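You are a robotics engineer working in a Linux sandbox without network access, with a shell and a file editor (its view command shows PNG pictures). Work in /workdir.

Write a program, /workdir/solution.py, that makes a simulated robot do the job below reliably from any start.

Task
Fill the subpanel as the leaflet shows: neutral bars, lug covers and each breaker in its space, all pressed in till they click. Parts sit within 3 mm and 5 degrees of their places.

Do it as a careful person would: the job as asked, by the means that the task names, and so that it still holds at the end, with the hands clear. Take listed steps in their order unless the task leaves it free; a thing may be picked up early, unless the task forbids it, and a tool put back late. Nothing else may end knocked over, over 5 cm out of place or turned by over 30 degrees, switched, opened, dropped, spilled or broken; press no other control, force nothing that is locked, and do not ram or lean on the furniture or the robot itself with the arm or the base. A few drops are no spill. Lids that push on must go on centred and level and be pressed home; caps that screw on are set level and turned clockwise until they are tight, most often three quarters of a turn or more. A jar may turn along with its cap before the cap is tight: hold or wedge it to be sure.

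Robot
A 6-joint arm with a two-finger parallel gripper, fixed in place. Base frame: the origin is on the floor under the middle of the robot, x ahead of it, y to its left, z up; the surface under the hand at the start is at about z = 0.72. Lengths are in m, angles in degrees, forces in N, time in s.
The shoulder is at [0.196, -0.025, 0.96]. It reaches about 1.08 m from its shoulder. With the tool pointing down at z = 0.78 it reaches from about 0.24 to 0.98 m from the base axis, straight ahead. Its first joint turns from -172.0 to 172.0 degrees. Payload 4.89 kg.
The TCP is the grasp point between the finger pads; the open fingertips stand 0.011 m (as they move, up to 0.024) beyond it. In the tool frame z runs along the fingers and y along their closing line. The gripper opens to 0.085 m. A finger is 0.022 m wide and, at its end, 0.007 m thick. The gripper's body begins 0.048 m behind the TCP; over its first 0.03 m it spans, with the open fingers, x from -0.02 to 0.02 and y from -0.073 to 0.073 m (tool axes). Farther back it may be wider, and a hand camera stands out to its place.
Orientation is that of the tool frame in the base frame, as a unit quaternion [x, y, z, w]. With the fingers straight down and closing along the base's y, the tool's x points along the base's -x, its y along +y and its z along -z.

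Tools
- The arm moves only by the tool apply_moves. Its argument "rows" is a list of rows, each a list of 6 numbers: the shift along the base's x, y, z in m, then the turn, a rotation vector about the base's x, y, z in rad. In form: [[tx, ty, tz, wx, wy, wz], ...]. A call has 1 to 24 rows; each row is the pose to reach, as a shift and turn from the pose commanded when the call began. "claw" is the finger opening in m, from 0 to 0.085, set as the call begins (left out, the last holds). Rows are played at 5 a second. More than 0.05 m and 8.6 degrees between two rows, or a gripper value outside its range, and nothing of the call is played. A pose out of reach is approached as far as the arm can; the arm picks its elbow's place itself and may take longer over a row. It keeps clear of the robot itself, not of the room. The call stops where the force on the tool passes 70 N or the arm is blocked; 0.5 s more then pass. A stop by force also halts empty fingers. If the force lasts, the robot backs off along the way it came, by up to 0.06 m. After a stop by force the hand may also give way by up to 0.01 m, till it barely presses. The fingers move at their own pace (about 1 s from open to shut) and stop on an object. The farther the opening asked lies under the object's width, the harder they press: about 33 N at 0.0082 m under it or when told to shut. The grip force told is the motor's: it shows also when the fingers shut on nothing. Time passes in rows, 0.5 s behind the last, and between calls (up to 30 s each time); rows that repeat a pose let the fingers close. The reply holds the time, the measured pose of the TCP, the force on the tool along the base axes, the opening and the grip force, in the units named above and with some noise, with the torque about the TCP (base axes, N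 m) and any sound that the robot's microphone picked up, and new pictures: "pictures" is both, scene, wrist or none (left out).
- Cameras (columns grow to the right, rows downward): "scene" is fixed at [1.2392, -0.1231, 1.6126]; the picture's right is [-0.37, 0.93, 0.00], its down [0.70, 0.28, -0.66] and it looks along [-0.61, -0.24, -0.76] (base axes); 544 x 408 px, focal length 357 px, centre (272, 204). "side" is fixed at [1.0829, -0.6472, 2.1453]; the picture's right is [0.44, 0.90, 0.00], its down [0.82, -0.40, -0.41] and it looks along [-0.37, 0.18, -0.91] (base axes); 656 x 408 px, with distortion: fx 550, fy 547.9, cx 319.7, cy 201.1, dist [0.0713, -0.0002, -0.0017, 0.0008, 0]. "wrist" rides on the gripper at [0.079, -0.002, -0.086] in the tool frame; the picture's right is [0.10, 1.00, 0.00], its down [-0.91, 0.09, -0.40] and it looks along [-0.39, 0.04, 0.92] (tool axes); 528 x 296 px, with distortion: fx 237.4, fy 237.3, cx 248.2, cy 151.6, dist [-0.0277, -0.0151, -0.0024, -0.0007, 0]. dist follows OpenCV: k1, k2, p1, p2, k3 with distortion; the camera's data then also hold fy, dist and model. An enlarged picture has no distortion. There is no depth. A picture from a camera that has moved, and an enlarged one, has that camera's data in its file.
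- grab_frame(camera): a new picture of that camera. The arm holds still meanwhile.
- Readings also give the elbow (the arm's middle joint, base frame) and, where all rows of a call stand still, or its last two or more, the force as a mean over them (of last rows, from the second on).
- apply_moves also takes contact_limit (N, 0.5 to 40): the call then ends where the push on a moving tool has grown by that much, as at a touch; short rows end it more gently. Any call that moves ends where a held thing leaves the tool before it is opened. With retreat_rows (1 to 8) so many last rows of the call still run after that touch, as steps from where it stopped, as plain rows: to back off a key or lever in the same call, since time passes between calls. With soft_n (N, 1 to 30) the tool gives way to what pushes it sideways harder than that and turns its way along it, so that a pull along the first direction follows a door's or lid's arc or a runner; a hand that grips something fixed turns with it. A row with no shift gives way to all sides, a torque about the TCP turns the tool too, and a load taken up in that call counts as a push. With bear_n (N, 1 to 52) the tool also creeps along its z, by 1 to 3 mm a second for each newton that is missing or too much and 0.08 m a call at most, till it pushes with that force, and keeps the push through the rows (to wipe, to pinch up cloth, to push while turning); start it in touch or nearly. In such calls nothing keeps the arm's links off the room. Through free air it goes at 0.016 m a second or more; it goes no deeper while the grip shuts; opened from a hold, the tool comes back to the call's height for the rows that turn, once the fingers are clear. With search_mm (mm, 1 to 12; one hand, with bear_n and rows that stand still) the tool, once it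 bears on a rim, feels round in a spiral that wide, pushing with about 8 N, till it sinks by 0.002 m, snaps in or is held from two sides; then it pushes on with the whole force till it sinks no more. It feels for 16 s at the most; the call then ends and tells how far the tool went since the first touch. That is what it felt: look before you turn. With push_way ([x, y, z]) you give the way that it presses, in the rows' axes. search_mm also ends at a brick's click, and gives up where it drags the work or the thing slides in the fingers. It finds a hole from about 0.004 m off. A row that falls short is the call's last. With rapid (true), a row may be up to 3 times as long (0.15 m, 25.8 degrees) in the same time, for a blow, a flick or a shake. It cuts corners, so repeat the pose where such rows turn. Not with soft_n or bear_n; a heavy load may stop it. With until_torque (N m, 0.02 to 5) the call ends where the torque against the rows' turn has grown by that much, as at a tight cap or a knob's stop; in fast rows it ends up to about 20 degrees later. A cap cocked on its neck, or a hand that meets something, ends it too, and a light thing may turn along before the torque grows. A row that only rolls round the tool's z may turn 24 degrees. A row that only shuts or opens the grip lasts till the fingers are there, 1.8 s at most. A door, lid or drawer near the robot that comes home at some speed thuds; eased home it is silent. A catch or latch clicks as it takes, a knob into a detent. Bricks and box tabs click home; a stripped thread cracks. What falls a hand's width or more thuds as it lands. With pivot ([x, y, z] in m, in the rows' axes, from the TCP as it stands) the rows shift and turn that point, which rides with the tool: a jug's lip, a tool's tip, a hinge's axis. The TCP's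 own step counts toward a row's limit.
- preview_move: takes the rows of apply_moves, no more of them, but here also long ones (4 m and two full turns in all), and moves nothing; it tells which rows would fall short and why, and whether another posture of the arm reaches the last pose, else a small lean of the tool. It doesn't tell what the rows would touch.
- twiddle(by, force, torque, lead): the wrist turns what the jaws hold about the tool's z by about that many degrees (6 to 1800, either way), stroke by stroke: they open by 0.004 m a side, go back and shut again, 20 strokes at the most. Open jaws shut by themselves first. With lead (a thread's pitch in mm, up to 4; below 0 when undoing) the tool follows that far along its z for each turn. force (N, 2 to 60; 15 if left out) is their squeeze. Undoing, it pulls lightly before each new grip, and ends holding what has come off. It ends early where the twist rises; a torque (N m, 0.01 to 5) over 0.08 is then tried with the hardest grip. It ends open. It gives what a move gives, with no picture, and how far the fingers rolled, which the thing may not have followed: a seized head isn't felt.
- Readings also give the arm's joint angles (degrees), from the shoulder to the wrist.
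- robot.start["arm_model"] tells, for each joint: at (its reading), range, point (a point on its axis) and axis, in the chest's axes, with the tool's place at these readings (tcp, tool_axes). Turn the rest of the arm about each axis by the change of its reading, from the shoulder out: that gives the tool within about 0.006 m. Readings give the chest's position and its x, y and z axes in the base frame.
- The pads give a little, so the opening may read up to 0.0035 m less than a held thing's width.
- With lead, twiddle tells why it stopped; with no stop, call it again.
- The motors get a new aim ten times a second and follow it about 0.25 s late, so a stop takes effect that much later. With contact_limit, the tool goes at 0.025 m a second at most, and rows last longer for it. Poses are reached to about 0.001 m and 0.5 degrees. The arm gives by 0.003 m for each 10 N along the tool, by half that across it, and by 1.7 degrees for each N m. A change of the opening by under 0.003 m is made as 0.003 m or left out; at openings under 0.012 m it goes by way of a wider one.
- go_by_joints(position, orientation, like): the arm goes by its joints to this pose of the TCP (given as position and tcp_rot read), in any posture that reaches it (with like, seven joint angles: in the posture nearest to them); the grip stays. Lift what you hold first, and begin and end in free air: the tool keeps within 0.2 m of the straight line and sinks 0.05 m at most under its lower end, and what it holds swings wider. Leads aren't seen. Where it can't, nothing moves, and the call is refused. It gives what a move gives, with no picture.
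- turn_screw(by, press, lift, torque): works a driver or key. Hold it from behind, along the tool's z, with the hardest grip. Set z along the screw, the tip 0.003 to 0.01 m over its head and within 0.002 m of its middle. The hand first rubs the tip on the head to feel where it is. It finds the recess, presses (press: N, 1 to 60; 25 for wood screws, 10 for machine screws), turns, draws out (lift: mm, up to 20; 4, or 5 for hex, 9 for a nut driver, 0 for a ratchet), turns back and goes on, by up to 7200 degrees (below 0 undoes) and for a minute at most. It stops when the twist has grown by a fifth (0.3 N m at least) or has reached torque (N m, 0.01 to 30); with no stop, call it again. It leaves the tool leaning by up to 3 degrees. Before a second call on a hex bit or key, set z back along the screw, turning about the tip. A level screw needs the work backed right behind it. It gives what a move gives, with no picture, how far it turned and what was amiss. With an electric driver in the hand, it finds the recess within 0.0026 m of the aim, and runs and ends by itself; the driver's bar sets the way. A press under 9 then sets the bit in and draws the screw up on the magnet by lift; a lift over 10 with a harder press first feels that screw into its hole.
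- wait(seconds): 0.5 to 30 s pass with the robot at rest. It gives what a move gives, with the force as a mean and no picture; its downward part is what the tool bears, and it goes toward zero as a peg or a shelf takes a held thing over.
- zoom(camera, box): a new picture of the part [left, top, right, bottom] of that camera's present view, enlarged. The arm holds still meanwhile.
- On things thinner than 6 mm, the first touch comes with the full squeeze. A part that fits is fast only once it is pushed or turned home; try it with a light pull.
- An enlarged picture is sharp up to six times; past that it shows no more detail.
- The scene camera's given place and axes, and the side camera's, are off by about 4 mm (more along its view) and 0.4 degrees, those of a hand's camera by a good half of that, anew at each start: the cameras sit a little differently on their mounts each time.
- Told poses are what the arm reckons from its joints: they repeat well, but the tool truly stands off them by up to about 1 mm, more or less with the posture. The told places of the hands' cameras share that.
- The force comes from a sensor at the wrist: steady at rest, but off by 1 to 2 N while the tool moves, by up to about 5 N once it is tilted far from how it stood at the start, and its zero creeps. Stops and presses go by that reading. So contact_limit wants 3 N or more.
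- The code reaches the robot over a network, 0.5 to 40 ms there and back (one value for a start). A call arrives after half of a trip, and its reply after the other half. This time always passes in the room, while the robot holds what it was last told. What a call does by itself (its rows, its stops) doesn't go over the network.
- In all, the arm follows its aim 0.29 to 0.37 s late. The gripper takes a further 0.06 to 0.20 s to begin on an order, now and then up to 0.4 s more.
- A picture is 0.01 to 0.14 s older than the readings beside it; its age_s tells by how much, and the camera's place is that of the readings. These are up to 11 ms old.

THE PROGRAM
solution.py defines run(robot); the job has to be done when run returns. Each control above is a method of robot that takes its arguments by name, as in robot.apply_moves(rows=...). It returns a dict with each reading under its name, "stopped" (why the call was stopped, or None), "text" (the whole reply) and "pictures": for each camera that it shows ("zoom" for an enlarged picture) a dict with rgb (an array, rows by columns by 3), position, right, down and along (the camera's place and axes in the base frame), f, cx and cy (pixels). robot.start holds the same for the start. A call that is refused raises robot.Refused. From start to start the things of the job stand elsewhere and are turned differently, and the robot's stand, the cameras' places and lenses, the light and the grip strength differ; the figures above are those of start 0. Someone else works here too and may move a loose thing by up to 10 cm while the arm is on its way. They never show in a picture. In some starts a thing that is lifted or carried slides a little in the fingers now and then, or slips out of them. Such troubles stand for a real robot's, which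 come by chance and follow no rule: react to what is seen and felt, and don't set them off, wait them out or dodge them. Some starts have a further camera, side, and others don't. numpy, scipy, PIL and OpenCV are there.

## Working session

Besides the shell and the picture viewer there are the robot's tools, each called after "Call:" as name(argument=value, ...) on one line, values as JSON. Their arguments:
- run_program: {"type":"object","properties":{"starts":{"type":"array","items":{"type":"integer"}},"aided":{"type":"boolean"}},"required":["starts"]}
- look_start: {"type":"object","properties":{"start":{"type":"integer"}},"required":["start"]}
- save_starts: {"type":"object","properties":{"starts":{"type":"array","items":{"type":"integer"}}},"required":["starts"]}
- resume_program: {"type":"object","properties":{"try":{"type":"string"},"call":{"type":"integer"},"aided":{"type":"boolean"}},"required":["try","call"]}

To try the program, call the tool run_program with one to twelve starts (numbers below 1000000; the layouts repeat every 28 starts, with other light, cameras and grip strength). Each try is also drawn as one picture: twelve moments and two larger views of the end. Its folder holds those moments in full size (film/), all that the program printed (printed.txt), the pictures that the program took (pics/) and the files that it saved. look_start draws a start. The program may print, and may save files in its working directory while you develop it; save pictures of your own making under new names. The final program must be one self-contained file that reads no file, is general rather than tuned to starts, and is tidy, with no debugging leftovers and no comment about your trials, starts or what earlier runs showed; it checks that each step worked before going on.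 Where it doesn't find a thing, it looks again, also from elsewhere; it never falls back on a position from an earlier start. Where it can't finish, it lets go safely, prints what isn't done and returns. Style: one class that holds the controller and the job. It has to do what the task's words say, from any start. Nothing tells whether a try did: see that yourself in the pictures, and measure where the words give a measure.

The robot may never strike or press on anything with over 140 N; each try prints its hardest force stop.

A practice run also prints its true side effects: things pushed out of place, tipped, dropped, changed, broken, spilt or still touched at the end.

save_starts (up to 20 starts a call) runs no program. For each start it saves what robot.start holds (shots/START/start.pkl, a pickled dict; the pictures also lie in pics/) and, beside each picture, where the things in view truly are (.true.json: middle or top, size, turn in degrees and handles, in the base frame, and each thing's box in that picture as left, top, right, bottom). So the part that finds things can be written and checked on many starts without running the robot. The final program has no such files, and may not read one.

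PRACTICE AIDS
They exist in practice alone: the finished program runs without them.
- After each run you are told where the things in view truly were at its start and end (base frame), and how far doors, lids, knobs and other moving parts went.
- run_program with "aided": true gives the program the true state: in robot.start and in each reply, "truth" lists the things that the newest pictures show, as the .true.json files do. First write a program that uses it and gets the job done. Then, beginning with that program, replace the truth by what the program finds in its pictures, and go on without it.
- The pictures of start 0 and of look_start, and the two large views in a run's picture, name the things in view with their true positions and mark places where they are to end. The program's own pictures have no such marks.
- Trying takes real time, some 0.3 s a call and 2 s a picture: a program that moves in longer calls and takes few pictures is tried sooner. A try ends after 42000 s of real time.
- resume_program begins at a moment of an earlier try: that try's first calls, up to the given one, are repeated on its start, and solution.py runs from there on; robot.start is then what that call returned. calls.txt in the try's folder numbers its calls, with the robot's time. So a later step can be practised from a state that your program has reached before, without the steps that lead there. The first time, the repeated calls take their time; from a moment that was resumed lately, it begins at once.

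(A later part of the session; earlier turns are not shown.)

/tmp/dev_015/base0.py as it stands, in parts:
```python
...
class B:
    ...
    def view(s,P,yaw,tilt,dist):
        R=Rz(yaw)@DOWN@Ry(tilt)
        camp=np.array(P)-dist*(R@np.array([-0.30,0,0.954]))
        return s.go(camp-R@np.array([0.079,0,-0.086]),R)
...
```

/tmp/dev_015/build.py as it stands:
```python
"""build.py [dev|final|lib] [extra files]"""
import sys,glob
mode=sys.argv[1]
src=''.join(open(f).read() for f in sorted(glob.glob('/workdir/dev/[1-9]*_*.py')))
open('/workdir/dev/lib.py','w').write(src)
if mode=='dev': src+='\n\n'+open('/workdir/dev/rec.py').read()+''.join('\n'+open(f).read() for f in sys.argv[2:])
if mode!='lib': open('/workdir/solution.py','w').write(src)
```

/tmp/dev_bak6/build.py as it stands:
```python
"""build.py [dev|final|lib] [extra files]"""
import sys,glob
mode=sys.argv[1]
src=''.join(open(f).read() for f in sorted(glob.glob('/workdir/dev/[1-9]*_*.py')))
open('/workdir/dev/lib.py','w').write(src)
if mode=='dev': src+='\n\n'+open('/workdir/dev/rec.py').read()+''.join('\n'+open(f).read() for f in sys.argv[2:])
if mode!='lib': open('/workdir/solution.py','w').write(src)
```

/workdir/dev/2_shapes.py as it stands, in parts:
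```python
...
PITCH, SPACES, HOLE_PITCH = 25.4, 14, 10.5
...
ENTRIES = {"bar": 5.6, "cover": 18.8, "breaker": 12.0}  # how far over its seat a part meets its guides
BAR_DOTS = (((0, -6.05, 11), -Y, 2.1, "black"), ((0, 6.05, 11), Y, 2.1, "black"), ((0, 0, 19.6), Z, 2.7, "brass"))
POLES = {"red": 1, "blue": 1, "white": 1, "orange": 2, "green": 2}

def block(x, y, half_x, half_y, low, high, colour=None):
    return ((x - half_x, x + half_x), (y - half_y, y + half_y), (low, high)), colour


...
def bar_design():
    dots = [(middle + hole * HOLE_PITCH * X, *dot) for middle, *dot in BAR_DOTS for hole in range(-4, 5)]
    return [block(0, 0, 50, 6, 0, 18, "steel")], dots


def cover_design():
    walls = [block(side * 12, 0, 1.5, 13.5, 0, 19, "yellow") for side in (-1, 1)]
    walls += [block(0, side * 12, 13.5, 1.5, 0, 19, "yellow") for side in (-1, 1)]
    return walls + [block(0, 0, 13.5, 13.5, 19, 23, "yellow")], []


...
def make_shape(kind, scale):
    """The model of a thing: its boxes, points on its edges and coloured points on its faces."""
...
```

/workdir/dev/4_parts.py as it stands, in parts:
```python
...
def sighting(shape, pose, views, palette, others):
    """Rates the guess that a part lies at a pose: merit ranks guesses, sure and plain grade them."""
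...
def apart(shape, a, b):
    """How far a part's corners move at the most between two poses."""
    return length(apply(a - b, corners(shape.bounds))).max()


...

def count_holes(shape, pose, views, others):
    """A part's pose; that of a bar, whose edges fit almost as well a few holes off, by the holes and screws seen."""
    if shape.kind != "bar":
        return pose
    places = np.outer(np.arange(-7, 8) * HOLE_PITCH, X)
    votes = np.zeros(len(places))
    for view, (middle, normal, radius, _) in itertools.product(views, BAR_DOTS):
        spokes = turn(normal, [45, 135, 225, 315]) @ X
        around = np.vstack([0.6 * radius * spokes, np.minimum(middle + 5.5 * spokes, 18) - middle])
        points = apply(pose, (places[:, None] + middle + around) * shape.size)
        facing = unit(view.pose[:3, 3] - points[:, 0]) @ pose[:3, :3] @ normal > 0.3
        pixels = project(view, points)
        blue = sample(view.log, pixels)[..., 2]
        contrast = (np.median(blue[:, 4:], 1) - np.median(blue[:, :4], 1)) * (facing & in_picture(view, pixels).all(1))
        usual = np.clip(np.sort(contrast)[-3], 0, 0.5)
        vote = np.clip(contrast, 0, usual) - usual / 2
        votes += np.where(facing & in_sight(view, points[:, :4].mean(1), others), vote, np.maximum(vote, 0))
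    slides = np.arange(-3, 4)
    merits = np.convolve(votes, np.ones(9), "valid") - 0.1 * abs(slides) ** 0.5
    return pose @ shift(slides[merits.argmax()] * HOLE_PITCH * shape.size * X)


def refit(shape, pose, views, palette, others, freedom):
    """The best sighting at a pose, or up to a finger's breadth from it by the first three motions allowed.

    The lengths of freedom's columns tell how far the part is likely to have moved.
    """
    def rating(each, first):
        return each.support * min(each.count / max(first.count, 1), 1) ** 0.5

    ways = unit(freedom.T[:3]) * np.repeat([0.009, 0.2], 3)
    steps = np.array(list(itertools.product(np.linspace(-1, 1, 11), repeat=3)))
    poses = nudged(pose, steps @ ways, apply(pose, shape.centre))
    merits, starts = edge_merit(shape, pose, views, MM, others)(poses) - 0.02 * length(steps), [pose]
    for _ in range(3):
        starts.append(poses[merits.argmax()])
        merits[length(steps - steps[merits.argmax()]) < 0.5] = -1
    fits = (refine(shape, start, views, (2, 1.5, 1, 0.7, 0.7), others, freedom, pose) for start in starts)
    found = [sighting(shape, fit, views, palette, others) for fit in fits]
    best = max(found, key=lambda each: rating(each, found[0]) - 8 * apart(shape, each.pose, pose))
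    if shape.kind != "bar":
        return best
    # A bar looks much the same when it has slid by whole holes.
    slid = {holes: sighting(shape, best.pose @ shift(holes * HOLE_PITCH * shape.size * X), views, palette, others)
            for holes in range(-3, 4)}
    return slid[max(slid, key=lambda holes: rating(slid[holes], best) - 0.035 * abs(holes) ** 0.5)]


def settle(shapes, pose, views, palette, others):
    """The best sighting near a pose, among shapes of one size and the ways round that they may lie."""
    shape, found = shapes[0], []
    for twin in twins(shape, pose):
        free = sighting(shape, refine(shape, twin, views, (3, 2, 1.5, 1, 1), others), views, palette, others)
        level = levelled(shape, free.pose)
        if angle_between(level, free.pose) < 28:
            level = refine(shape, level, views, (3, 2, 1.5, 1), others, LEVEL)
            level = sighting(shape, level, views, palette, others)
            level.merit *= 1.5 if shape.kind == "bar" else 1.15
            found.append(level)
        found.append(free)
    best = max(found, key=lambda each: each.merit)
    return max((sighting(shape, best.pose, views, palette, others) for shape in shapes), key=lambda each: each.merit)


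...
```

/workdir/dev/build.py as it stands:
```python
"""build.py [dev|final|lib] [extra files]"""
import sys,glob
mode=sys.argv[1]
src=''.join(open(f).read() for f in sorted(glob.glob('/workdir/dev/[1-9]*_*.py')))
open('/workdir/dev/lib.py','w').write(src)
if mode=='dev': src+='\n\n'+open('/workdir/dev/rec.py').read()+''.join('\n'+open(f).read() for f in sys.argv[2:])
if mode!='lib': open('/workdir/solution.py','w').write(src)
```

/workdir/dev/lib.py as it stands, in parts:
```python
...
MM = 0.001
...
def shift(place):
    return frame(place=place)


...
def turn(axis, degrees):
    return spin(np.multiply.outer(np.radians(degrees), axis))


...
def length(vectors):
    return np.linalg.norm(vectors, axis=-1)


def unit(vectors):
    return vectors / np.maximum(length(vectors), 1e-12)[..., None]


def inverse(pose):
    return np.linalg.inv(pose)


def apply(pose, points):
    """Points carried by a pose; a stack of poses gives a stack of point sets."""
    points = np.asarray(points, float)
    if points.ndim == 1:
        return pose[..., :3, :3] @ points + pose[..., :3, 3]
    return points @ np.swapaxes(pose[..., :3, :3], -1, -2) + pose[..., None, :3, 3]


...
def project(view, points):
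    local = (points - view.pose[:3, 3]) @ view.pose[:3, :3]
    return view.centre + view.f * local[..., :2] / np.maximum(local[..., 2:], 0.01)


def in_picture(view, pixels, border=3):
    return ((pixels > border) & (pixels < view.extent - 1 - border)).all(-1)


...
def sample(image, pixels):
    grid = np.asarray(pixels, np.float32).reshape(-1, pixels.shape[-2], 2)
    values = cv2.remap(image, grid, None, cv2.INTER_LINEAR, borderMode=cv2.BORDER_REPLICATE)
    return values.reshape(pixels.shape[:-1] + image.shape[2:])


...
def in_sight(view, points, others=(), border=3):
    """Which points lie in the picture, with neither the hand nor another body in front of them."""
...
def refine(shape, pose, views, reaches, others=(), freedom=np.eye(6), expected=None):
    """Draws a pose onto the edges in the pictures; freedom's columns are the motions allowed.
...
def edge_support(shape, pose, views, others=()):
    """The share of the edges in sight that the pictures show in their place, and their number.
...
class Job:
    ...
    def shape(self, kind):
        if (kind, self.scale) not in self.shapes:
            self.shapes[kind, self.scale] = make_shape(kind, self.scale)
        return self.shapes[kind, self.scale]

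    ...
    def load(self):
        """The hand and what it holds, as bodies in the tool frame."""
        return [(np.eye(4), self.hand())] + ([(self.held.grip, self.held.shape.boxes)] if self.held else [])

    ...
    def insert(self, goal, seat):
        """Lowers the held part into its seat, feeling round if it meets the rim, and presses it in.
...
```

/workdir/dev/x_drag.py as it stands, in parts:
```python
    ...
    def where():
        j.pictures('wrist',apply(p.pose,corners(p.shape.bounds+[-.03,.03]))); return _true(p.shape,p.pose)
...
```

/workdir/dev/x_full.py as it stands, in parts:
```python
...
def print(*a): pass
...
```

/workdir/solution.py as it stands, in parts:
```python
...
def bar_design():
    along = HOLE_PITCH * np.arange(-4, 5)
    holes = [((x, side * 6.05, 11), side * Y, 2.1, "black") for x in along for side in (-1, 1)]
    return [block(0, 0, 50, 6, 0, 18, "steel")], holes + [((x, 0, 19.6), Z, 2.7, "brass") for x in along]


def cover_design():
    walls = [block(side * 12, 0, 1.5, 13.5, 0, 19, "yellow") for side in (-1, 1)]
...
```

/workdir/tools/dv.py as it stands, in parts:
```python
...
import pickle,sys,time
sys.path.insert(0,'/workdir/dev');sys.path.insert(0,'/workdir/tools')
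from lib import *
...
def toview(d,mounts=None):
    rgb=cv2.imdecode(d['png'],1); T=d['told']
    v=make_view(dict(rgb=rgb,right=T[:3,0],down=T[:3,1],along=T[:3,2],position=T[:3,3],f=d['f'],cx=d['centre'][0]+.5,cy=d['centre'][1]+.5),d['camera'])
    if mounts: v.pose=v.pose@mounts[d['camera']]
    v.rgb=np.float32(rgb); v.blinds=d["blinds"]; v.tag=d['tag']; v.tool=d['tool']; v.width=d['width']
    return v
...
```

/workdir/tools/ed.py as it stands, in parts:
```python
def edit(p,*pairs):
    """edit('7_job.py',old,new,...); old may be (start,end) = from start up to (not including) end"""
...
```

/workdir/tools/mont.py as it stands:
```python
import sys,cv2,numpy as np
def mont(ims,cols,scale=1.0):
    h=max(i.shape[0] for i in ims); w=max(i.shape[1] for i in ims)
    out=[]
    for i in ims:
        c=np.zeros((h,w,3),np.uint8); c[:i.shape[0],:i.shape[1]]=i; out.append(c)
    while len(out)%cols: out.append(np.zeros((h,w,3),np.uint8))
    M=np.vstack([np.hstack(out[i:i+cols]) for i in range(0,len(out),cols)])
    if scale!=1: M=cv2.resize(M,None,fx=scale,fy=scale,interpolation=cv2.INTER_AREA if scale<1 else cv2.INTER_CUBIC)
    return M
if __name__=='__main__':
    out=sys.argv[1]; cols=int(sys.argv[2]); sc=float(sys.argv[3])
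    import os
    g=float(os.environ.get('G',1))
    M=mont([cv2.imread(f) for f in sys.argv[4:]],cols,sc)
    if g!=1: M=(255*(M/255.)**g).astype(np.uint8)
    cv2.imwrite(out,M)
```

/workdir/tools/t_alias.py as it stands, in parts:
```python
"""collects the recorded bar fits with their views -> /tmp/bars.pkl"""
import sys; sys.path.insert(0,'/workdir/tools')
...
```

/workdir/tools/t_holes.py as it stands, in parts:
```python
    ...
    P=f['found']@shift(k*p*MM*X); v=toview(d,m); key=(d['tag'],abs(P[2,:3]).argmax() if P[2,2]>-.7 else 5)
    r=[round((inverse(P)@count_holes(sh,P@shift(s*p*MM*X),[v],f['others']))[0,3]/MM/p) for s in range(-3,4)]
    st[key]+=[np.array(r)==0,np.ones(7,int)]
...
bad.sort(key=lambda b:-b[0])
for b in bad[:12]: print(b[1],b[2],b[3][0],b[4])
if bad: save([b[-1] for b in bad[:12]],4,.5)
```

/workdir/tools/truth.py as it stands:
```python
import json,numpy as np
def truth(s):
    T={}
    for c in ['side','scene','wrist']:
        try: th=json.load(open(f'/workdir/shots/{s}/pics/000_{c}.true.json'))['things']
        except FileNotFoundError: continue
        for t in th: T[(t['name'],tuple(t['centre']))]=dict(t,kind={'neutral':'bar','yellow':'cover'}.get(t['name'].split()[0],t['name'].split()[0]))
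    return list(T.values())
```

View /workdir/view/a.png

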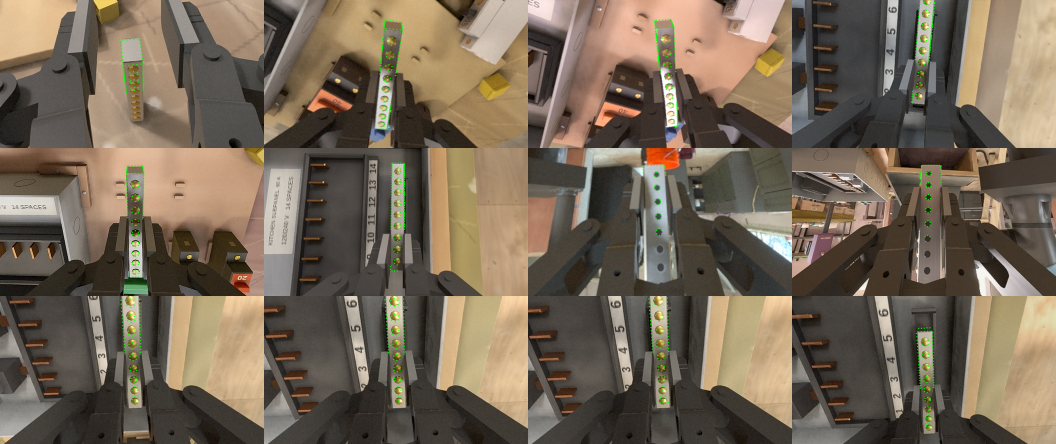

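```bash
cd /workdir; cat > /tmp/t4.py <<'E'
import sys,collections; sys.path.insert(0,'/workdir/tools')
from dv import *
D=pickle.load(open('/tmp/bars.pkl','rb')); C=[]
for run,f,d,m,sc,pal,e in D:
    sh=make_shape('bar',sc); p=HOLE_PITCH*sc; k=round(e[0]/p)
    if length(e-[k*p,0,0])>3.5: continue
    pose=f['found']@shift(k*p*MM*X); view=toview(d,m); places=np.outer(np.arange(-7,8)*HOLE_PITCH,X); L=[]
    for middle,normal,radius,_ in BAR_DOTS:
        spokes=turn(normal,[45,135,225,315])@X
        around=np.vstack([0.6*radius*spokes,(radius+3.3)*spokes])
        points=apply(pose,(places[:,None]+middle+around)*sh.size)
        facing=unit(view.pose[:3,3]-points[:,0])@pose[:3,:3]@normal
        px=project(view,points); L.append((sample(view.log,px),facing,in_picture(view,px).all(1),in_sight(view,points[:,:4].mean(1),f['others'])))
    S=np.array([edge_support(sh,pose@shift(s*p*MM*X),[view],f['others']) for s in range(-3,4)])
    C.append((L,S,run,f['views'][0]))
pickle.dump(C,open('/tmp/C.pkl','wb'))
E
python3 /tmp/t4.py; cat > /tmp/t5.py <<'E'
import pickle,numpy as np,itertools
C=pickle.load(open('/tmp/C.pkl','rb')); sl=np.arange(-3,4)
def votes(L,sur,dot,fmin,lo):
    V=np.zeros(15)
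    for log,facing,inp,vis in L:
        b=log[...,2]; ok=(facing>fmin)&inp
        c=(np.sort(b[:,4:],1)[:,sur]-np.sort(b[:,:4],1)[:,dot])*ok
        u=np.clip(np.sort(c)[-4],0,.4); v=(np.clip(c,0,.6*u)-.3*u)/max(.3*u,lo)
        V+=np.where(ok&vis,v,np.maximum(v,0))
    return np.convolve(V,np.ones(9),'valid')
res=[]
for sur,dot,fmin,lo in itertools.product((0,1),(1,2,3),(.3,.5),(.02,.05)):
    M=[votes(L,sur,dot,fmin,lo) for L,*_ in C]
    for w,pr in((0,.035),(.03,.035),(.06,.04),(.1,.06),(1,.5)):
        bad=np.zeros(3,int)
        for m,(L,S,*_) in zip(M,C):
            for s in(-2,-1,0,1,2):
                r=S[:,0]*np.minimum(S[:,1]/max(S[3+s,1],1),1)**.5*(w<1)
                bad[abs(s)]+=(w*m+r-pr*abs(sl-s)**.5).argmax()!=3
        res.append((bad@[6,1,1],sur,dot,fmin,lo,w,pr,bad))
res.sort(key=lambda r:r[0])
for r in res[:8]+[r for r in res if r[5]==1][:2]+[r for r in res if r[5]==0][:1]: print(r[1:])
print(len(C))
E
python3 /tmp/t5.py
```

```text
(0, 1, 0.3, 0.02, 0.06, 0.04, array([ 0, 43, 31]))
(0, 1, 0.3, 0.05, 0.06, 0.04, array([ 0, 43, 31]))
(0, 1, 0.5, 0.02, 0.06, 0.04, array([ 0, 44, 35]))
(0, 1, 0.5, 0.05, 0.06, 0.04, array([ 0, 44, 35]))
(1, 1, 0.3, 0.02, 0.06, 0.04, array([ 0, 57, 33]))
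(1, 1, 0.3, 0.05, 0.06, 0.04, array([ 0, 57, 33]))
(0, 1, 0.3, 0.02, 0.03, 0.035, array([ 0, 51, 41]))
(0, 1, 0.3, 0.05, 0.03, 0.035, array([ 0, 51, 41]))
(0, 1, 0.3, 0.02, 1, 0.5, array([  6, 176, 162]))
(0, 1, 0.3, 0.05, 1, 0.5, array([  6, 176, 162]))
(0, 1, 0.3, 0.02, 0, 0.035, array([  1, 119, 117]))
531
```

```bash
cd /workdir; cat > /tmp/t5.py <<'E'
import pickle,numpy as np,itertools
np.set_printoptions(precision=2,suppress=True,linewidth=200)
C=pickle.load(open('/tmp/C.pkl','rb')); sl=np.arange(-3,4)
def votes(L,hid,top):
    V=np.zeros(15)
    for log,facing,inp,vis in L:
        b=log[...,2]; ok=(facing>.3)&inp
        c=(b[:,4:].min(1)-np.median(b[:,:4],1))*ok
        u=top*np.clip(np.sort(c)[-4],0,.4); v=(2*np.clip(c,0,u)-u)/max(u,.05)
        V+=np.where(ok&vis,v,np.maximum(v,-hid))
    return V
res=[]
for hid,top in itertools.product((0,.3,.6,1),(.3,.45,.6)):
    M=[np.convolve(votes(L,hid,top),np.ones(9),'valid') for L,*_ in C]
    for w,pr in itertools.product((.03,.06,.1),(.02,.04)):
        bad=np.zeros(3,int); B=set()
        for i,(m,(L,S,*_)) in enumerate(zip(M,C)):
            for s in(-2,-1,0,1,2):
                r=S[:,0]*np.minimum(S[:,1]/max(S[3+s,1],1),1)**.5*(w<1)
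                if (w*m+r-pr*abs(sl-s)**.5).argmax()!=3: bad[abs(s)]+=1; B.add(i)
        res.append((bad@[6,1,1],hid,top,w,pr,bad,B))
res.sort(key=lambda r:r[0])
for r in res[:8]: print(r[1:-1])
for i in sorted(res[0][-1])[::3][:8]: print(C[i][2:],votes(C[i][0],*res[0][1:3])[1:-1].round(1),C[i][1][2:5,0],C[i][1][2:5,1])
E
python3 /tmp/t5.py
```

```text
(0.3, 0.6, 0.06, 0.02, array([ 1, 26, 15]))
(0.3, 0.45, 0.06, 0.02, array([ 1, 25, 17]))
(1, 0.6, 0.06, 0.02, array([ 2, 23, 14]))
(0.6, 0.6, 0.06, 0.02, array([ 2, 23, 15]))
(0.6, 0.45, 0.06, 0.02, array([ 2, 22, 17]))
(1, 0.45, 0.06, 0.02, array([ 2, 23, 17]))
(1, 0.3, 0.03, 0.02, array([ 0, 33, 20]))
(1, 0.45, 0.03, 0.02, array([ 0, 33, 20]))
('021_start61', 79) [-0.3  0.9  0.2 -0.3 -0.3 -0.9 -0.9 -0.9  0.9  0.9 -0.9  0.9 -0.3] [0.79 0.84 0.72] [120. 147. 150.]
('022_start60', 437) [0. 0. 0. 0. 0. 0. 0. 0. 0. 0. 0. 0. 0.] [0.45 0.55 0.54] [123. 115.  96.]
('023_start60', 86) [-0.3 -1.  -0.1  1.   1.   1.   1.   1.   1.   1.   1.   0.1 -0.3] [0.54 0.7  0.78] [106.  88.  73.]
('023_start73', 86) [0. 0. 0. 0. 0. 0. 0. 0. 0. 0. 0. 0. 0.] [0.65 0.67 0.71] [207. 199. 167.]
('024_start59', 108) [0. 0. 0. 0. 0. 0. 0. 0. 0. 0. 0. 0. 0.] [0.48 0.46 0.45] [133. 126. 106.]
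('024_start70', 85) [0. 0. 0. 0. 0. 0. 0. 0. 0. 0. 0. 0. 0.] [0.62 0.7  0.69] [150. 133. 120.]
('024_start71', 364) [0. 0. 0. 0. 0. 0. 0. 0. 0. 0. 0. 0. 0.] [0.72 0.89 0.9 ] [78. 65. 55.]
```

```bash
cd /workdir; cat > /tmp/e.py <<'E'
import sys; sys.path.insert(0,'/workdir/tools')
from ed import edit
edit('4_parts.py',('def count_holes','    ways = unit(freedom.T[:3])'),'''def holes_seen(shape, pose, view):
    """How many of a bar's holes and screws a picture shows in their places."""
    centres, normals, radii, _ = map(np.array, zip(*bar_design()[1]))
    spokes = unit(np.array([along * X + across * np.cross(normals, X) for along in (-1, 1) for across in (-1, 1)]))
    rings = centres + np.array([0.6 * radii, radii + 3.3])[:, None, :, None] * spokes
    within, around = sample(view.log, project(view, apply(pose, rings * shape.size)))[..., 2]
    facing = normals @ unit(apply(inverse(pose), view.pose[:3, 3])) > 0.3
    return facing @ np.clip((around.min(0) - np.median(within, 0)) / 0.1, 0, 1)


def fair_support(support, count, due):
    """The support of a pose, lessened if it has fewer edges in sight than are due."""
    return support * min(count / max(due, 1), 1) ** 0.5


def align_holes(shape, pose, views, others):
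    """The pose, or for a bar, whose edges fit almost as well a few holes off, the best of those places."""
    def rating(holes):
        seen = np.mean([holes_seen(shape, slid[holes], view) for view in views])
        return fair_support(*supports[holes], supports[0][1]) + 0.08 * seen - 0.025 * abs(holes) ** 0.5

    if shape.kind != "bar":
        return pose
    slid = {holes: pose @ shift(holes * HOLE_PITCH * shape.size * X) for holes in range(-3, 4)}
    supports = {holes: edge_support(shape, slid[holes], views, others) for holes in slid}
    return slid[max(slid, key=rating)]


def refit(shape, pose, views, palette, others, freedom):
    """The best sighting at a pose, or up to a finger's breadth from it by the first three motions allowed.

    The lengths of freedom's columns tell how far the part is likely to have moved.
    """
''',('    fits = (refine(shape, start','def settle'),'''    fits = [refine(shape, start, views, (2, 1.5, 1, 0.7, 0.7), others, freedom, pose) for start in starts]
    _, due = edge_support(shape, fits[0], views, others)
    best = max(fits, key=lambda fit: (fair_support(*edge_support(shape, fit, views, others), due)
                                      - 8 * apart(shape, fit, pose)))
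    return sighting(shape, align_holes(shape, best, views, others), views, palette, others)


''','''        free = sighting(shape, refine(shape, twin, views, (3, 2, 1.5, 1, 1), others), views, palette, others)
''','''        twin = align_holes(shape, refine(shape, twin, views, (3, 2, 1.5, 1, 1), others), views, others)
        free = sighting(shape, twin, views, palette, others)
''')
edit('2_shapes.py',('    dots = [(middle + hole','def cover_design'),'''    along = HOLE_PITCH * np.arange(-4, 5)
    holes = [((x, side * 6.05, 11), side * Y, 2.1, "black") for x in along for side in (-1, 1)]
    return [block(0, 0, 50, 6, 0, 18, "steel")], holes + [((x, 0, 19.6), Z, 2.7, "brass") for x in along]


''',('BAR_DOTS = ','POLES = {"red"'),'')
E
python3 /tmp/e.py; python3 dev/build.py lib; sed -i 's/count_holes/align_holes/; s/bad\[:12\]: print/bad[:5]: print/' tools/t_holes.py; python3 tools/t_holes.py; (echo 4 5 8 9 12 15 21 23 24 27 | xargs -n5 -P2 python3 tools/t_det.py) | sed -E 's/ [a-z]{2}[0-9]+:[0-9]+,[0-9]+( |$)/ /g; s/ [a-z]{2}[0-9]+:[0-9]+,[0-9]+( |$)/ /g' | cut -c1-250
```

```text
approach 0 [41 40 40 42 41 41 41] 43
approach 1 [46 46 46 46 45 45 45] 46
approach 2 [77 77 77 77 77 77 78] 78
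approach 5 [3 2 3 3 2 2 2] 3
measure_grip 0 [79 79 80 82 78 79 79] 82
measure_grip 1 [45 45 45 46 44 45 45] 46
measure_grip 2 [225 225 224 230 227 226 229] 231
measure_grip 5 [2 2 2 2 2 2 2] 2
024_start59 108 approach [-1, -1, -1, -1, -1, -1, 0]
024_start71 337 measure_grip [-1, -1, -1, -1, -1, -1, 0]
024_start72 109 approach [-3, -2, -1, -1, -1, -1, 0]
021_start61 79 measure_grip [-1, -1, -1, 0, 0, 0, 0]
022_start56 79 measure_grip [-1, -1, -1, 0, 0, 0, 0]
15 20+21s 222 co0:80,67 wh90:66,98 bl0:60,89 gr0:66,93 | FALSE [('orange', '0.47 0.96 188', array([ 0.16, -0.1 ,  0.06]))]
4 21+22s 242 co90:72,79 ANG179 wh89:68,96 bl0:66,95 gr90:66,82 | FALSE []
21 16+27s 247 D2.2 ANG179 wh90:62,98 bl0:68,94 gr0:63,90 | FALSE []
5 16+34s 193 co33:80,97 wh90:65,98 ANG179 bl0:66,91 gr0:63,86 | FALSE [('bar', '0.56 0.63 249', array([ 0.02, -0.13,  0.06]))]
23 16+31s 253 co90:72,85 D1.7 bl0:58,95 wh0:74,75 | FALSE []
8 18+31s 231 TILT80 or0:69,94 bl0:69,95 wh90:70,94 | FALSE []
24 12+31s 184 co180:73,64 wh0:76,85 bl0:69,94 gr0:70,93 | FALSE [('bar', '0.64 0.69 176', array([-0.08, -0.13,  0.05])), ('bar', '0.75 0.67 122', array([-0.06, -0.13,  0.05]))]
9 16+31s 246 D2.0 or0:63,90 ANG179 bl90:73,56 ANG178 gr90:58,75 | FALSE []
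27 16+34s 244 co0:76,68 wh90:64,98 bl0:58,93 gr0:69,92 | FALSE [('orange', '0.58 0.38 200', array([ 0.17, -0.17,  0.06]))]
12 16+21s 231 co90:71,88 wh90:70,98 bl0:67,94 gr0:69,96 | FALSE []
```

```bash
cd /workdir; python3 dev/build.py dev dev/x_full.py; awk 'length>120' dev/[1-9]*.py; echo 5 24 | xargs -n1 -P2 python3 tools/mock.py 2>&1 | tail -4 | cut -c1-300; rm -f /tmp/bars.pkl /tmp/C.pkl
```

```text
24 16/16 6s c324 ba^1@29,11L30w18+12>^0@46,27L60 ba^0@47,27L75w12>SL15 DRAG ba0@-30,6 by [-39 9] off2 ba^1@-34,7L30w18+12>^3@35,25L60 ba^3@35,24L60w12>SL30 co^2@-30,10L15w27>SL15 co^5@49,18L45w27>^0@47,25L45 co^0@47,24L60w27>SL30....... bl^0@-45,6L57w75+10g15>^2@-51,9L45.. re^2@-32,-11L15w24+12>^2@-
5 16/16 6s c321 . ba^4@-28,9w17>^4@-40,21 ba^4@-40,20L30w17>^0@-50,5L60 ba^0@-50,6L30w11>^2@-50,5L60. co^2@-37,7L15w26+12>SL15 co^2@43,12L25w26>SL15... wh^0@35,18L36w72+12>^0@45,20L30 wh^0@46,23L30w72+13>^2@46,23L60..... DRAGwh85@-41,-15 by [4 70] off24L11g12 wh^0@-41,-8L15w42g19>^2@-50,18L75....
```

Call:
run_program(starts=[59,71,72,63,68,74,79,81,83,89], aided=true)

```text
start 59: the program ran to its end; ended at 1196 s after 674 calls; force stops 0; side effects: none; picture: runs/025_start59/film.png
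truly, at the start (base frame, m): neutral bar middle [0.275, -0.542, 0.735], turned -30.0 degrees; neutral bar middle [0.635, -0.058, 0.732], turned 140.0 degrees; yellow lug cover middle [0.37, -0.774, 0.738], turned -136.0 degrees; yellow lug cover middle [0.733, -0.013, 0.738], turned -57.0 degrees; orange double breaker middle [0.38, -0.588, 0.76], turned -130.0 degrees; red breaker middle [0.479, -0.611, 0.76], turned 46.0 degrees; red breaker middle [0.334, -0.642, 0.76], turned -130.0 degrees; white breaker middle [0.854, -0.194, 0.76], turned 50.0 degrees; blue breaker middle [0.435, -0.694, 0.76], turned -130.0 degrees; blue breaker middle [0.229, -0.677, 0.739], turned -123.0 degrees; red breaker middle [0.892, -0.149, 0.76], turned 50.0 degrees; blue breaker middle [0.397, -0.74, 0.76], turned -130.0 degrees; white breaker middle [0.816, -0.24, 0.76], turned -130.0 degrees; red breaker middle [0.741, 0.088, 0.732], turned 50.0 degrees; blue breaker middle [0.785, -0.104, 0.76], turned 48.0 degrees; green double breaker middle [0.739, -0.159, 0.76], turned -130.0 degrees
truly, at the end (base frame, m): neutral bar middle [0.572, -0.5, 0.779], turned -130.0 degrees; neutral bar middle [0.686, -0.363, 0.779], turned 50.0 degrees; yellow lug cover middle [0.404, -0.423, 0.778], turned 140.0 degrees; yellow lug cover middle [0.452, -0.367, 0.778], turned -130.0 degrees; orange double breaker middle [0.463, -0.489, 0.782], turned 50.0 degrees; red breaker middle [0.487, -0.46, 0.782], turned 51.0 degrees; red breaker middle [0.503, -0.441, 0.783], turned 50.0 degrees; white breaker middle [0.6, -0.325, 0.783], turned 50.0 degrees; blue breaker middle [0.536, -0.402, 0.782], turned 50.0 degrees; blue breaker middle [0.632, -0.287, 0.782], turned 50.0 degrees; red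 breaker middle [0.568, -0.363, 0.782], turned 50.0 degrees; blue breaker middle [0.584, -0.345, 0.783], turned 50.0 degrees; white breaker middle [0.519, -0.421, 0.782], turned 50.0 degrees; red breaker middle [0.616, -0.306, 0.782], turned 50.0 degrees; blue breaker middle [0.552, -0.383, 0.782], turned 50.0 degrees; green double breaker middle [0.656, -0.258, 0.782], turned 50.0 degrees
16 clicked

start 71: the program ran to its end; ended at 1335 s after 770 calls; force stops 0; side effects: none; picture: runs/025_start71/film.png
truly, at the start (base frame, m): neutral bar middle [0.232, -0.551, 0.747], turned 15.0 degrees; neutral bar middle [0.637, -0.143, 0.747], turned 135.0 degrees; yellow lug cover middle [0.163, -0.631, 0.75], turned -152.0 degrees; yellow lug cover middle [0.589, -0.15, 0.75], turned 152.0 degrees; orange double breaker middle [0.334, -0.604, 0.771], turned -134.0 degrees; red breaker middle [0.458, -0.709, 0.751], turned -51.0 degrees; red breaker middle [0.287, -0.653, 0.771], turned -134.0 degrees; white breaker middle [0.324, -0.805, 0.751], turned -125.0 degrees; blue breaker middle [0.38, -0.71, 0.771], turned -132.0 degrees; blue breaker middle [0.247, -0.694, 0.771], turned -134.0 degrees; red breaker middle [0.815, -0.258, 0.771], turned -134.0 degrees; blue breaker middle [0.775, -0.299, 0.771], turned -134.0 degrees; white breaker middle [0.823, -0.359, 0.744], turned -44.0 degrees; red breaker middle [0.794, -0.126, 0.771], turned -134.0 degrees; blue breaker middle [0.754, -0.167, 0.771], turned -134.0 degrees; green double breaker middle [0.707, -0.216, 0.771], turned -134.0 degrees
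truly, at the end (base frame, m): neutral bar middle [0.524, -0.532, 0.789], turned 46.0 degrees; neutral bar middle [0.643, -0.409, 0.789], turned 46.0 degrees; yellow lug cover middle [0.368, -0.448, 0.788], turned -135.0 degrees; yellow lug cover middle [0.418, -0.397, 0.788], turned 46.0 degrees; orange double breaker middle [0.42, -0.514, 0.792], turned 46.0 degrees; red breaker middle [0.579, -0.35, 0.792], turned 46.0 degrees; red breaker middle [0.446, -0.488, 0.792], turned 46.0 degrees; white breaker middle [0.479, -0.454, 0.792], turned 46.0 degrees; blue breaker middle [0.496, -0.436, 0.792], turned 46.0 degrees; blue breaker middle [0.596, -0.332, 0.792], turned 46.0 degrees; red breaker middle [0.462, -0.471, 0.792], turned 46.0 degrees; blue breaker middle [0.512, -0.419, 0.792], turned 46.0 degrees; white breaker middle [0.563, -0.367, 0.792], turned 46.0 degrees; red breaker middle [0.529, -0.402, 0.792], turned 46.0 degrees; blue breaker middle [0.546, -0.384, 0.792], turned 46.0 degrees; green double breaker middle [0.621, -0.306, 0.792], turned 46.0 degrees
16 clicked

start 72: the program ran to its end; ended at 1569 s after 871 calls; force stops 0; side effects: none; picture: runs/025_start72/film.png
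truly, at the start (base frame, m): neutral bar middle [0.283, -0.607, 0.736], turned 80.0 degrees; neutral bar middle [0.71, -0.267, 0.733], turned 84.0 degrees; yellow lug cover middle [0.169, -0.681, 0.738], turned -33.0 degrees; yellow lug cover middle [0.731, -0.188, 0.738], turned -65.0 degrees; orange double breaker middle [0.759, -0.355, 0.759], turned 40.0 degrees; red breaker middle [0.901, -0.371, 0.759], turned 40.0 degrees; red breaker middle [0.816, -0.442, 0.759], turned 40.0 degrees; white breaker middle [0.349, -0.835, 0.759], turned -140.0 degrees; blue breaker middle [0.275, -0.884, 0.732], turned -140.0 degrees; blue breaker middle [0.202, -0.732, 0.739], turned -141.0 degrees; red breaker middle [0.859, -0.407, 0.759], turned -140.0 degrees; blue breaker middle [0.852, -0.277, 0.759], turned -140.0 degrees; white breaker middle [0.81, -0.312, 0.759], turned -140.0 degrees; red breaker middle [0.307, -0.735, 0.759], turned 40.0 degrees; blue breaker middle [0.434, -0.763, 0.759], turned 40.0 degrees; green double breaker middle [0.358, -0.692, 0.759], turned 40.0 degrees
truly, at the end (base frame, m): neutral bar middle [0.549, -0.642, 0.777], turned 40.0 degrees; neutral bar middle [0.677, -0.535, 0.777], turned 40.0 degrees; yellow lug cover middle [0.407, -0.544, 0.775], turned -50.0 degrees; yellow lug cover middle [0.46, -0.5, 0.775], turned -50.0 degrees; orange double breaker middle [0.45, -0.614, 0.78], turned 40.0 degrees; red breaker middle [0.621, -0.471, 0.78], turned 40.0 degrees; red breaker middle [0.495, -0.576, 0.78], turned 39.0 degrees; white breaker middle [0.603, -0.486, 0.78], turned 39.0 degrees; blue breaker middle [0.639, -0.456, 0.78], turned 40.0 degrees; blue breaker middle [0.585, -0.501, 0.78], turned 40.0 degrees; red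 breaker middle [0.567, -0.516, 0.78], turned 40.0 degrees; blue breaker middle [0.549, -0.531, 0.78], turned 40.0 degrees; white breaker middle [0.513, -0.561, 0.78], turned 40.0 degrees; red breaker middle [0.477, -0.591, 0.78], turned 39.0 degrees; blue breaker middle [0.531, -0.546, 0.78], turned 40.0 degrees; green double breaker middle [0.666, -0.433, 0.78], turned 40.0 degrees
16 clicked

start 63: the program ran to its end; ended at 1265 s after 712 calls; force stops 0; side effects: none; picture: runs/025_start63/film.png
truly, at the start (base frame, m): neutral bar middle [0.231, -0.562, 0.731], turned -69.0 degrees; neutral bar middle [0.671, 0.002, 0.731], turned -137.0 degrees; yellow lug cover middle [0.242, -0.636, 0.736], turned 170.0 degrees; yellow lug cover middle [0.69, 0.083, 0.724], turned -147.0 degrees; orange double breaker middle [0.726, -0.153, 0.758], turned 50.0 degrees; red breaker middle [0.465, -0.627, 0.758], turned -130.0 degrees; red breaker middle [0.875, -0.144, 0.758], turned -130.0 degrees; white breaker middle [0.771, -0.1, 0.758], turned 50.0 degrees; blue breaker middle [0.428, -0.671, 0.758], turned -130.0 degrees; blue breaker middle [0.285, -0.73, 0.731], turned -130.0 degrees; red breaker middle [0.8, -0.232, 0.758], turned -130.0 degrees; blue breaker middle [0.837, -0.188, 0.758], turned -130.0 degrees; white breaker middle [0.33, -0.62, 0.758], turned -130.0 degrees; red breaker middle [0.745, 0.025, 0.737], turned 32.0 degrees; blue breaker middle [0.39, -0.715, 0.758], turned 50.0 degrees; green double breaker middle [0.375, -0.567, 0.758], turned 50.0 degrees
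truly, at the end (base frame, m): neutral bar middle [0.562, -0.483, 0.776], turned -130.0 degrees; neutral bar middle [0.674, -0.351, 0.776], turned 49.0 degrees; yellow lug cover middle [0.399, -0.408, 0.775], turned -130.0 degrees; yellow lug cover middle [0.446, -0.353, 0.775], turned -130.0 degrees; orange double breaker middle [0.456, -0.472, 0.779], turned 50.0 degrees; red breaker middle [0.48, -0.444, 0.779], turned 50.0 degrees; red breaker middle [0.558, -0.351, 0.78], turned 50.0 degrees; white breaker middle [0.59, -0.314, 0.779], turned 50.0 degrees; blue breaker middle [0.527, -0.388, 0.78], turned 50.0 degrees; blue breaker middle [0.621, -0.277, 0.779], turned 50.0 degrees; red breaker middle [0.496, -0.425, 0.779], turned 50.0 degrees; blue breaker middle [0.543, -0.369, 0.779], turned 49.0 degrees; white breaker middle [0.511, -0.407, 0.779], turned 50.0 degrees; red breaker middle [0.606, -0.295, 0.78], turned 50.0 degrees; blue breaker middle [0.574, -0.332, 0.779], turned 50.0 degrees; green double breaker middle [0.645, -0.249, 0.78], turned 50.0 degrees
16 clicked

start 68: the program ran to its end; ended at 1297 s after 736 calls; force stops 0; side effects: none; picture: runs/025_start68/film.png
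truly, at the start (base frame, m): neutral bar middle [0.212, -0.665, 0.752], turned -176.0 degrees; neutral bar middle [0.645, -0.269, 0.752], turned 118.0 degrees; yellow lug cover middle [0.142, -0.725, 0.755], turned -142.0 degrees; yellow lug cover middle [0.574, -0.216, 0.742], turned 58.0 degrees; orange double breaker middle [0.283, -0.731, 0.777], turned -139.0 degrees; red breaker middle [0.856, -0.38, 0.777], turned -139.0 degrees; red breaker middle [0.767, -0.457, 0.777], turned -139.0 degrees; white breaker middle [0.228, -0.918, 0.756], turned -134.0 degrees; blue breaker middle [0.32, -0.845, 0.777], turned -139.0 degrees; blue breaker middle [0.185, -0.817, 0.777], turned -139.0 degrees; red breaker middle [0.812, -0.419, 0.777], turned -139.0 degrees; blue breaker middle [0.229, -0.778, 0.777], turned -139.0 degrees; white breaker middle [0.365, -0.806, 0.777], turned -139.0 degrees; red breaker middle [0.754, -0.156, 0.753], turned 41.0 degrees; blue breaker middle [0.758, -0.319, 0.777], turned -139.0 degrees; green double breaker middle [0.704, -0.366, 0.777], turned -139.0 degrees
truly, at the end (base frame, m): neutral bar middle [0.486, -0.675, 0.796], turned -139.0 degrees; neutral bar middle [0.62, -0.559, 0.796], turned 41.0 degrees; yellow lug cover middle [0.332, -0.573, 0.794], turned -50.0 degrees; yellow lug cover middle [0.388, -0.525, 0.794], turned -49.0 degrees; orange double breaker middle [0.38, -0.647, 0.799], turned 41.0 degrees; red breaker middle [0.559, -0.491, 0.799], turned 41.0 degrees; red breaker middle [0.408, -0.622, 0.799], turned 41.0 degrees; white breaker middle [0.541, -0.507, 0.799], turned 41.0 degrees; blue breaker middle [0.579, -0.474, 0.799], turned 41.0 degrees; blue breaker middle [0.522, -0.524, 0.799],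 turned 41.0 degrees; red breaker middle [0.427, -0.606, 0.799], turned 41.0 degrees; blue breaker middle [0.465, -0.573, 0.799], turned 40.0 degrees; white breaker middle [0.446, -0.589, 0.799], turned 41.0 degrees; red breaker middle [0.503, -0.54, 0.799], turned 41.0 degrees; blue breaker middle [0.484, -0.556, 0.799], turned 41.0 degrees; green double breaker middle [0.607, -0.45, 0.799], turned 41.0 degrees
16 clicked

start 74: the program ran to its end; ended at 901 s after 558 calls; force stops 0; side effects: none; picture: runs/025_start74/film.png
truly, at the start (base frame, m): neutral bar middle [0.211, -0.658, 0.736], turned -142.0 degrees; neutral bar middle [0.657, -0.153, 0.738], turned -61.0 degrees; yellow lug cover middle [0.158, -0.646, 0.741], turned -80.0 degrees; yellow lug cover middle [0.694, -0.087, 0.741], turned -20.0 degrees; orange double breaker middle [0.713, -0.256, 0.763], turned 44.0 degrees; red breaker middle [0.78, -0.342, 0.763], turned -136.0 degrees; red breaker middle [0.365, -0.748, 0.763], turned -136.0 degrees; white breaker middle [0.231, -0.728, 0.763], turned 44.0 degrees; blue breaker middle [0.324, -0.788, 0.763], turned -136.0 degrees; blue breaker middle [0.272, -0.687, 0.763], turned 44.0 degrees; red breaker middle [0.821, -0.302, 0.763], turned -136.0 degrees; blue breaker middle [0.804, -0.167, 0.763], turned 44.0 degrees; white breaker middle [0.407, -0.707, 0.763], turned 44.0 degrees; red breaker middle [0.862, -0.261, 0.763], turned -136.0 degrees; blue breaker middle [0.762, -0.207, 0.763], turned -136.0 degrees; green double breaker middle [0.322, -0.639, 0.763], turned 44.0 degrees
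truly, at the end (base frame, m): neutral bar middle [0.642, -0.45, 0.781], turned -135.0 degrees; neutral bar middle [0.518, -0.572, 0.781], turned -136.0 degrees; yellow lug cover middle [0.361, -0.481, 0.78], turned -46.0 degrees; yellow lug cover middle [0.413, -0.431, 0.78], turned -46.0 degrees; orange double breaker middle [0.412, -0.55, 0.784], turned 44.0 degrees; red breaker middle [0.456, -0.507, 0.784], turned 45.0 degrees; red breaker middle [0.439, -0.525, 0.784], turned 44.0 degrees; white breaker middle [0.561, -0.405, 0.784], turned 45.0 degrees; blue breaker middle [0.596, -0.371, 0.784], turned 45.0 degrees; blue breaker middle [0.491, -0.473, 0.784], turned 44.0 degrees; red breaker middle [0.526, -0.439, 0.784], turned 44.0 degrees; blue breaker middle [0.544, -0.422, 0.784], turned 44.0 degrees; white breaker middle [0.474, -0.49, 0.784], turned 44.0 degrees; red breaker middle [0.579, -0.387, 0.784], turned 44.0 degrees; blue breaker middle [0.509, -0.456, 0.784], turned 44.0 degrees; green double breaker middle [0.623, -0.345, 0.784], turned 44.0 degrees
16 clicked

start 79: the program ran to its end; ended at 1485 s after 813 calls; force stops 2, the hardest at 75 N; side effects: none; picture: runs/025_start79/film.png
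truly, at the start (base frame, m): neutral bar middle [0.045, -0.634, 0.743], turned -153.0 degrees; neutral bar middle [0.518, -0.269, 0.743], turned -42.0 degrees; yellow lug cover middle [0.063, -0.842, 0.734], turned 30.0 degrees; yellow lug cover middle [0.533, -0.118, 0.734], turned 67.0 degrees; orange double breaker middle [0.582, -0.361, 0.77], turned -140.0 degrees; red breaker middle [0.254, -0.779, 0.77], turned -140.0 degrees; red breaker middle [0.125, -0.751, 0.77], turned -140.0 degrees; white breaker middle [0.168, -0.853, 0.77], turned -140.0 degrees; blue breaker middle [0.685, -0.412, 0.77], turned 40.0 degrees; blue breaker middle [0.015, -0.791, 0.744], turned -138.0 degrees; red breaker middle [0.634, -0.317, 0.77], turned 40.0 degrees; blue breaker middle [0.641, -0.449, 0.77], turned -140.0 degrees; white breaker middle [0.728, -0.376, 0.77], turned -141.0 degrees; red breaker middle [0.538, -0.194, 0.749], turned 135.0 degrees; blue breaker middle [0.211, -0.816, 0.77], turned -140.0 degrees; green double breaker middle [0.176, -0.707, 0.77], turned -140.0 degrees
truly, at the end (base frame, m): neutral bar middle [0.371, -0.655, 0.788], turned -139.0 degrees; neutral bar middle [0.5, -0.545, 0.788], turned 40.0 degrees; yellow lug cover middle [0.279, -0.511, 0.786], turned -139.0 degrees; yellow lug cover middle [0.225, -0.557, 0.786], turned -50.0 degrees; orange double breaker middle [0.27, -0.628, 0.791], turned 41.0 degrees; red breaker middle [0.298, -0.604, 0.791], turned 40.0 degrees; red breaker middle [0.316, -0.589, 0.791], turned 40.0 degrees; white breaker middle [0.425, -0.496, 0.791], turned 40.0 degrees; blue breaker middle [0.371, -0.542, 0.791], turned 40.0 degrees; blue breaker middle [0.461, -0.465, 0.791], turned 41.0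 degrees; red breaker middle [0.389, -0.527, 0.791], turned 40.0 degrees; blue breaker middle [0.352, -0.558, 0.791], turned 41.0 degrees; white breaker middle [0.334, -0.573, 0.791], turned 40.0 degrees; red breaker middle [0.443, -0.48, 0.791], turned 41.0 degrees; blue breaker middle [0.407, -0.511, 0.791], turned 40.0 degrees; green double breaker middle [0.489, -0.441, 0.791], turned 40.0 degrees
16 clicked

start 81: the program ran to its end; ended at 1196 s after 663 calls; force stops 0; side effects: none; picture: runs/025_start81/film.png
truly, at the start (base frame, m): neutral bar middle [0.377, -0.576, 0.743], turned -32.0 degrees; neutral bar middle [0.763, -0.137, 0.743], turned 169.0 degrees; yellow lug cover middle [0.312, -0.693, 0.746], turned -15.0 degrees; yellow lug cover middle [0.67, -0.07, 0.733], turned -106.0 degrees; orange double breaker middle [0.469, -0.635, 0.768], turned -130.0 degrees; red breaker middle [0.897, -0.292, 0.768], turned 50.0 degrees; red breaker middle [0.866, -0.158, 0.768], turned 50.0 degrees; white breaker middle [0.477, -0.835, 0.747], turned -130.0 degrees; blue breaker middle [0.456, -0.767, 0.768], turned 149.0 degrees; blue breaker middle [0.387, -0.733, 0.768], turned -130.0 degrees; red breaker middle [0.934, -0.247, 0.768], turned -130.0 degrees; blue breaker middle [0.972, -0.202, 0.768], turned -130.0 degrees; white breaker middle [0.561, -0.695, 0.768], turned 50.0 degrees; red breaker middle [0.801, -0.036, 0.747], turned -93.0 degrees; blue breaker middle [0.424, -0.689, 0.768], turned 50.0 degrees; green double breaker middle [0.821, -0.212, 0.768], turned -130.0 degrees
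truly, at the end (base frame, m): neutral bar middle [0.658, -0.549, 0.786], turned -130.0 degrees; neutral bar middle [0.77, -0.414, 0.786], turned -130.0 degrees; yellow lug cover middle [0.493, -0.474, 0.785], turned 50.0 degrees; yellow lug cover middle [0.539, -0.418, 0.785], turned -130.0 degrees; orange double breaker middle [0.551, -0.538, 0.79], turned 50.0 degrees; red breaker middle [0.654, -0.414, 0.789], turned 50.0 degrees; red breaker middle [0.574, -0.51, 0.79], turned 50.0 degrees; white breaker middle [0.685, -0.377, 0.789], turned 50.0 degrees; blue breaker middle [0.717, -0.339, 0.79], turned 50.0 degrees; blue breaker middle [0.637, -0.434, 0.79], turned 50.0 degrees; red breaker middle [0.701, -0.358, 0.79], turned 50.0 degrees; blue breaker middle [0.669, -0.396, 0.79], turned 50.0 degrees; white breaker middle [0.606, -0.472, 0.79], turned 50.0 degrees; red breaker middle [0.59, -0.491, 0.79], turned 50.0 degrees; blue breaker middle [0.621, -0.453, 0.79], turned 50.0 degrees; green double breaker middle [0.74, -0.31, 0.79], turned 50.0 degrees
16 clicked

start 83: the program ran to its end; ended at 1127 s after 660 calls; force stops 1, the hardest at 70 N; side effects: none; picture: runs/025_start83/film.png
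truly, at the start (base frame, m): neutral bar middle [0.22, -0.573, 0.737], turned -85.0 degrees; neutral bar middle [0.688, -0.103, 0.74], turned -133.0 degrees; yellow lug cover middle [0.143, -0.64, 0.73], turned 47.0 degrees; yellow lug cover middle [0.654, -0.081, 0.743], turned 129.0 degrees; orange double breaker middle [0.747, -0.188, 0.765], turned 47.0 degrees; red breaker middle [0.795, -0.137, 0.765], turned 47.0 degrees; red breaker middle [0.42, -0.697, 0.765], turned 47.0 degrees; white breaker middle [0.348, -0.78, 0.743], turned -133.0 degrees; blue breaker middle [0.858, -0.229, 0.765], turned -133.0 degrees; blue breaker middle [0.225, -0.703, 0.737], turned -133.0 degrees; red breaker middle [0.898, -0.186, 0.765], turned 47.0 degrees; blue breaker middle [0.813, -0.31, 0.765], turned -135.0 degrees; white breaker middle [0.46, -0.655, 0.765], turned -133.0 degrees; red breaker middle [0.835, -0.094, 0.765], turned -133.0 degrees; blue breaker middle [0.324, -0.64, 0.765], turned 47.0 degrees; green double breaker middle [0.372, -0.589, 0.765], turned 47.0 degrees
truly, at the end (base frame, m): neutral bar middle [0.685, -0.386, 0.783], turned -133.0 degrees; neutral bar middle [0.565, -0.514, 0.783], turned 47.0 degrees; yellow lug cover middle [0.454, -0.377, 0.782], turned -43.0 degrees; yellow lug cover middle [0.404, -0.43, 0.782], turned 137.0 degrees; orange double breaker middle [0.459, -0.497, 0.786], turned 47.0 degrees; red breaker middle [0.501, -0.452, 0.786], turned 47.0 degrees; red breaker middle [0.484, -0.47, 0.786], turned 47.0 degrees; white breaker middle [0.602, -0.344, 0.786], turned 47.0 degrees; blue breaker middle [0.585, -0.362, 0.786], turned 47.0 degrees; blue breaker middle [0.636, -0.308, 0.786], turned 47.0 degrees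; red breaker middle [0.568, -0.38, 0.786], turned 47.0 degrees; blue breaker middle [0.534, -0.416, 0.786], turned 47.0 degrees; white breaker middle [0.518, -0.434, 0.786], turned 47.0 degrees; red breaker middle [0.619, -0.326, 0.786], turned 47.0 degrees; blue breaker middle [0.551, -0.398, 0.786], turned 47.0 degrees; green double breaker middle [0.661, -0.281, 0.786], turned 47.0 degrees
16 clicked

start 89: the program ran to its end; ended at 1172 s after 665 calls; force stops 0; side effects: none; picture: runs/025_start89/film.png
truly, at the start (base frame, m): neutral bar middle [0.239, -0.563, 0.743], turned 112.0 degrees; neutral bar middle [0.62, -0.137, 0.746], turned -11.0 degrees; yellow lug cover middle [0.201, -0.645, 0.749], turned 10.0 degrees; yellow lug cover middle [0.7, 0.004, 0.742], turned 100.0 degrees; orange double breaker middle [0.681, -0.208, 0.77], turned -131.0 degrees; red breaker middle [0.414, -0.673, 0.77], turned -131.0 degrees; red breaker middle [0.243, -0.707, 0.77], turned 49.0 degrees; white breaker middle [0.346, -0.83, 0.75], turned -108.0 degrees; blue breaker middle [0.376, -0.716, 0.77], turned -131.0 degrees; blue breaker middle [0.726, -0.157, 0.77], turned -131.0 degrees; red breaker middle [0.79, -0.245, 0.77], turned -131.0 degrees; blue breaker middle [0.752, -0.288, 0.77], turned -131.0 degrees; white breaker middle [0.606, -0.025, 0.746], turned 139.0 degrees; red breaker middle [0.763, -0.114, 0.77], turned 50.0 degrees; blue breaker middle [0.281, -0.664, 0.77], turned 49.0 degrees; green double breaker middle [0.326, -0.612, 0.77], turned -131.0 degrees
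truly, at the end (base frame, m): neutral bar middle [0.625, -0.404, 0.788], turned 49.0 degrees; neutral bar middle [0.513, -0.532, 0.788], turned -131.0 degrees; yellow lug cover middle [0.353, -0.455, 0.787], turned 48.0 degrees; yellow lug cover middle [0.4, -0.402, 0.787], turned 139.0 degrees; orange double breaker middle [0.408, -0.519, 0.791], turned 49.0 degrees; red breaker middle [0.432, -0.492, 0.792], turned 49.0 degrees; red breaker middle [0.448, -0.474, 0.791], turned 49.0 degrees; white breaker middle [0.543, -0.365, 0.792], turned 49.0 degrees; blue breaker middle [0.479, -0.438, 0.792], turned 49.0 degrees; blue breaker middle [0.527, -0.383, 0.791], turned 48.0 degrees; red breaker middle [0.511, -0.402, 0.791], turned 48.0 degrees; blue breaker middle [0.495, -0.42, 0.792], turned 49.0 degrees; white breaker middle [0.463, -0.456, 0.792], turned 49.0 degrees; red breaker middle [0.559, -0.347, 0.791], turned 49.0 degrees; blue breaker middle [0.575, -0.329, 0.792], turned 49.0 degrees; green double breaker middle [0.599, -0.301, 0.791], turned 49.0 degrees
16 clicked
```

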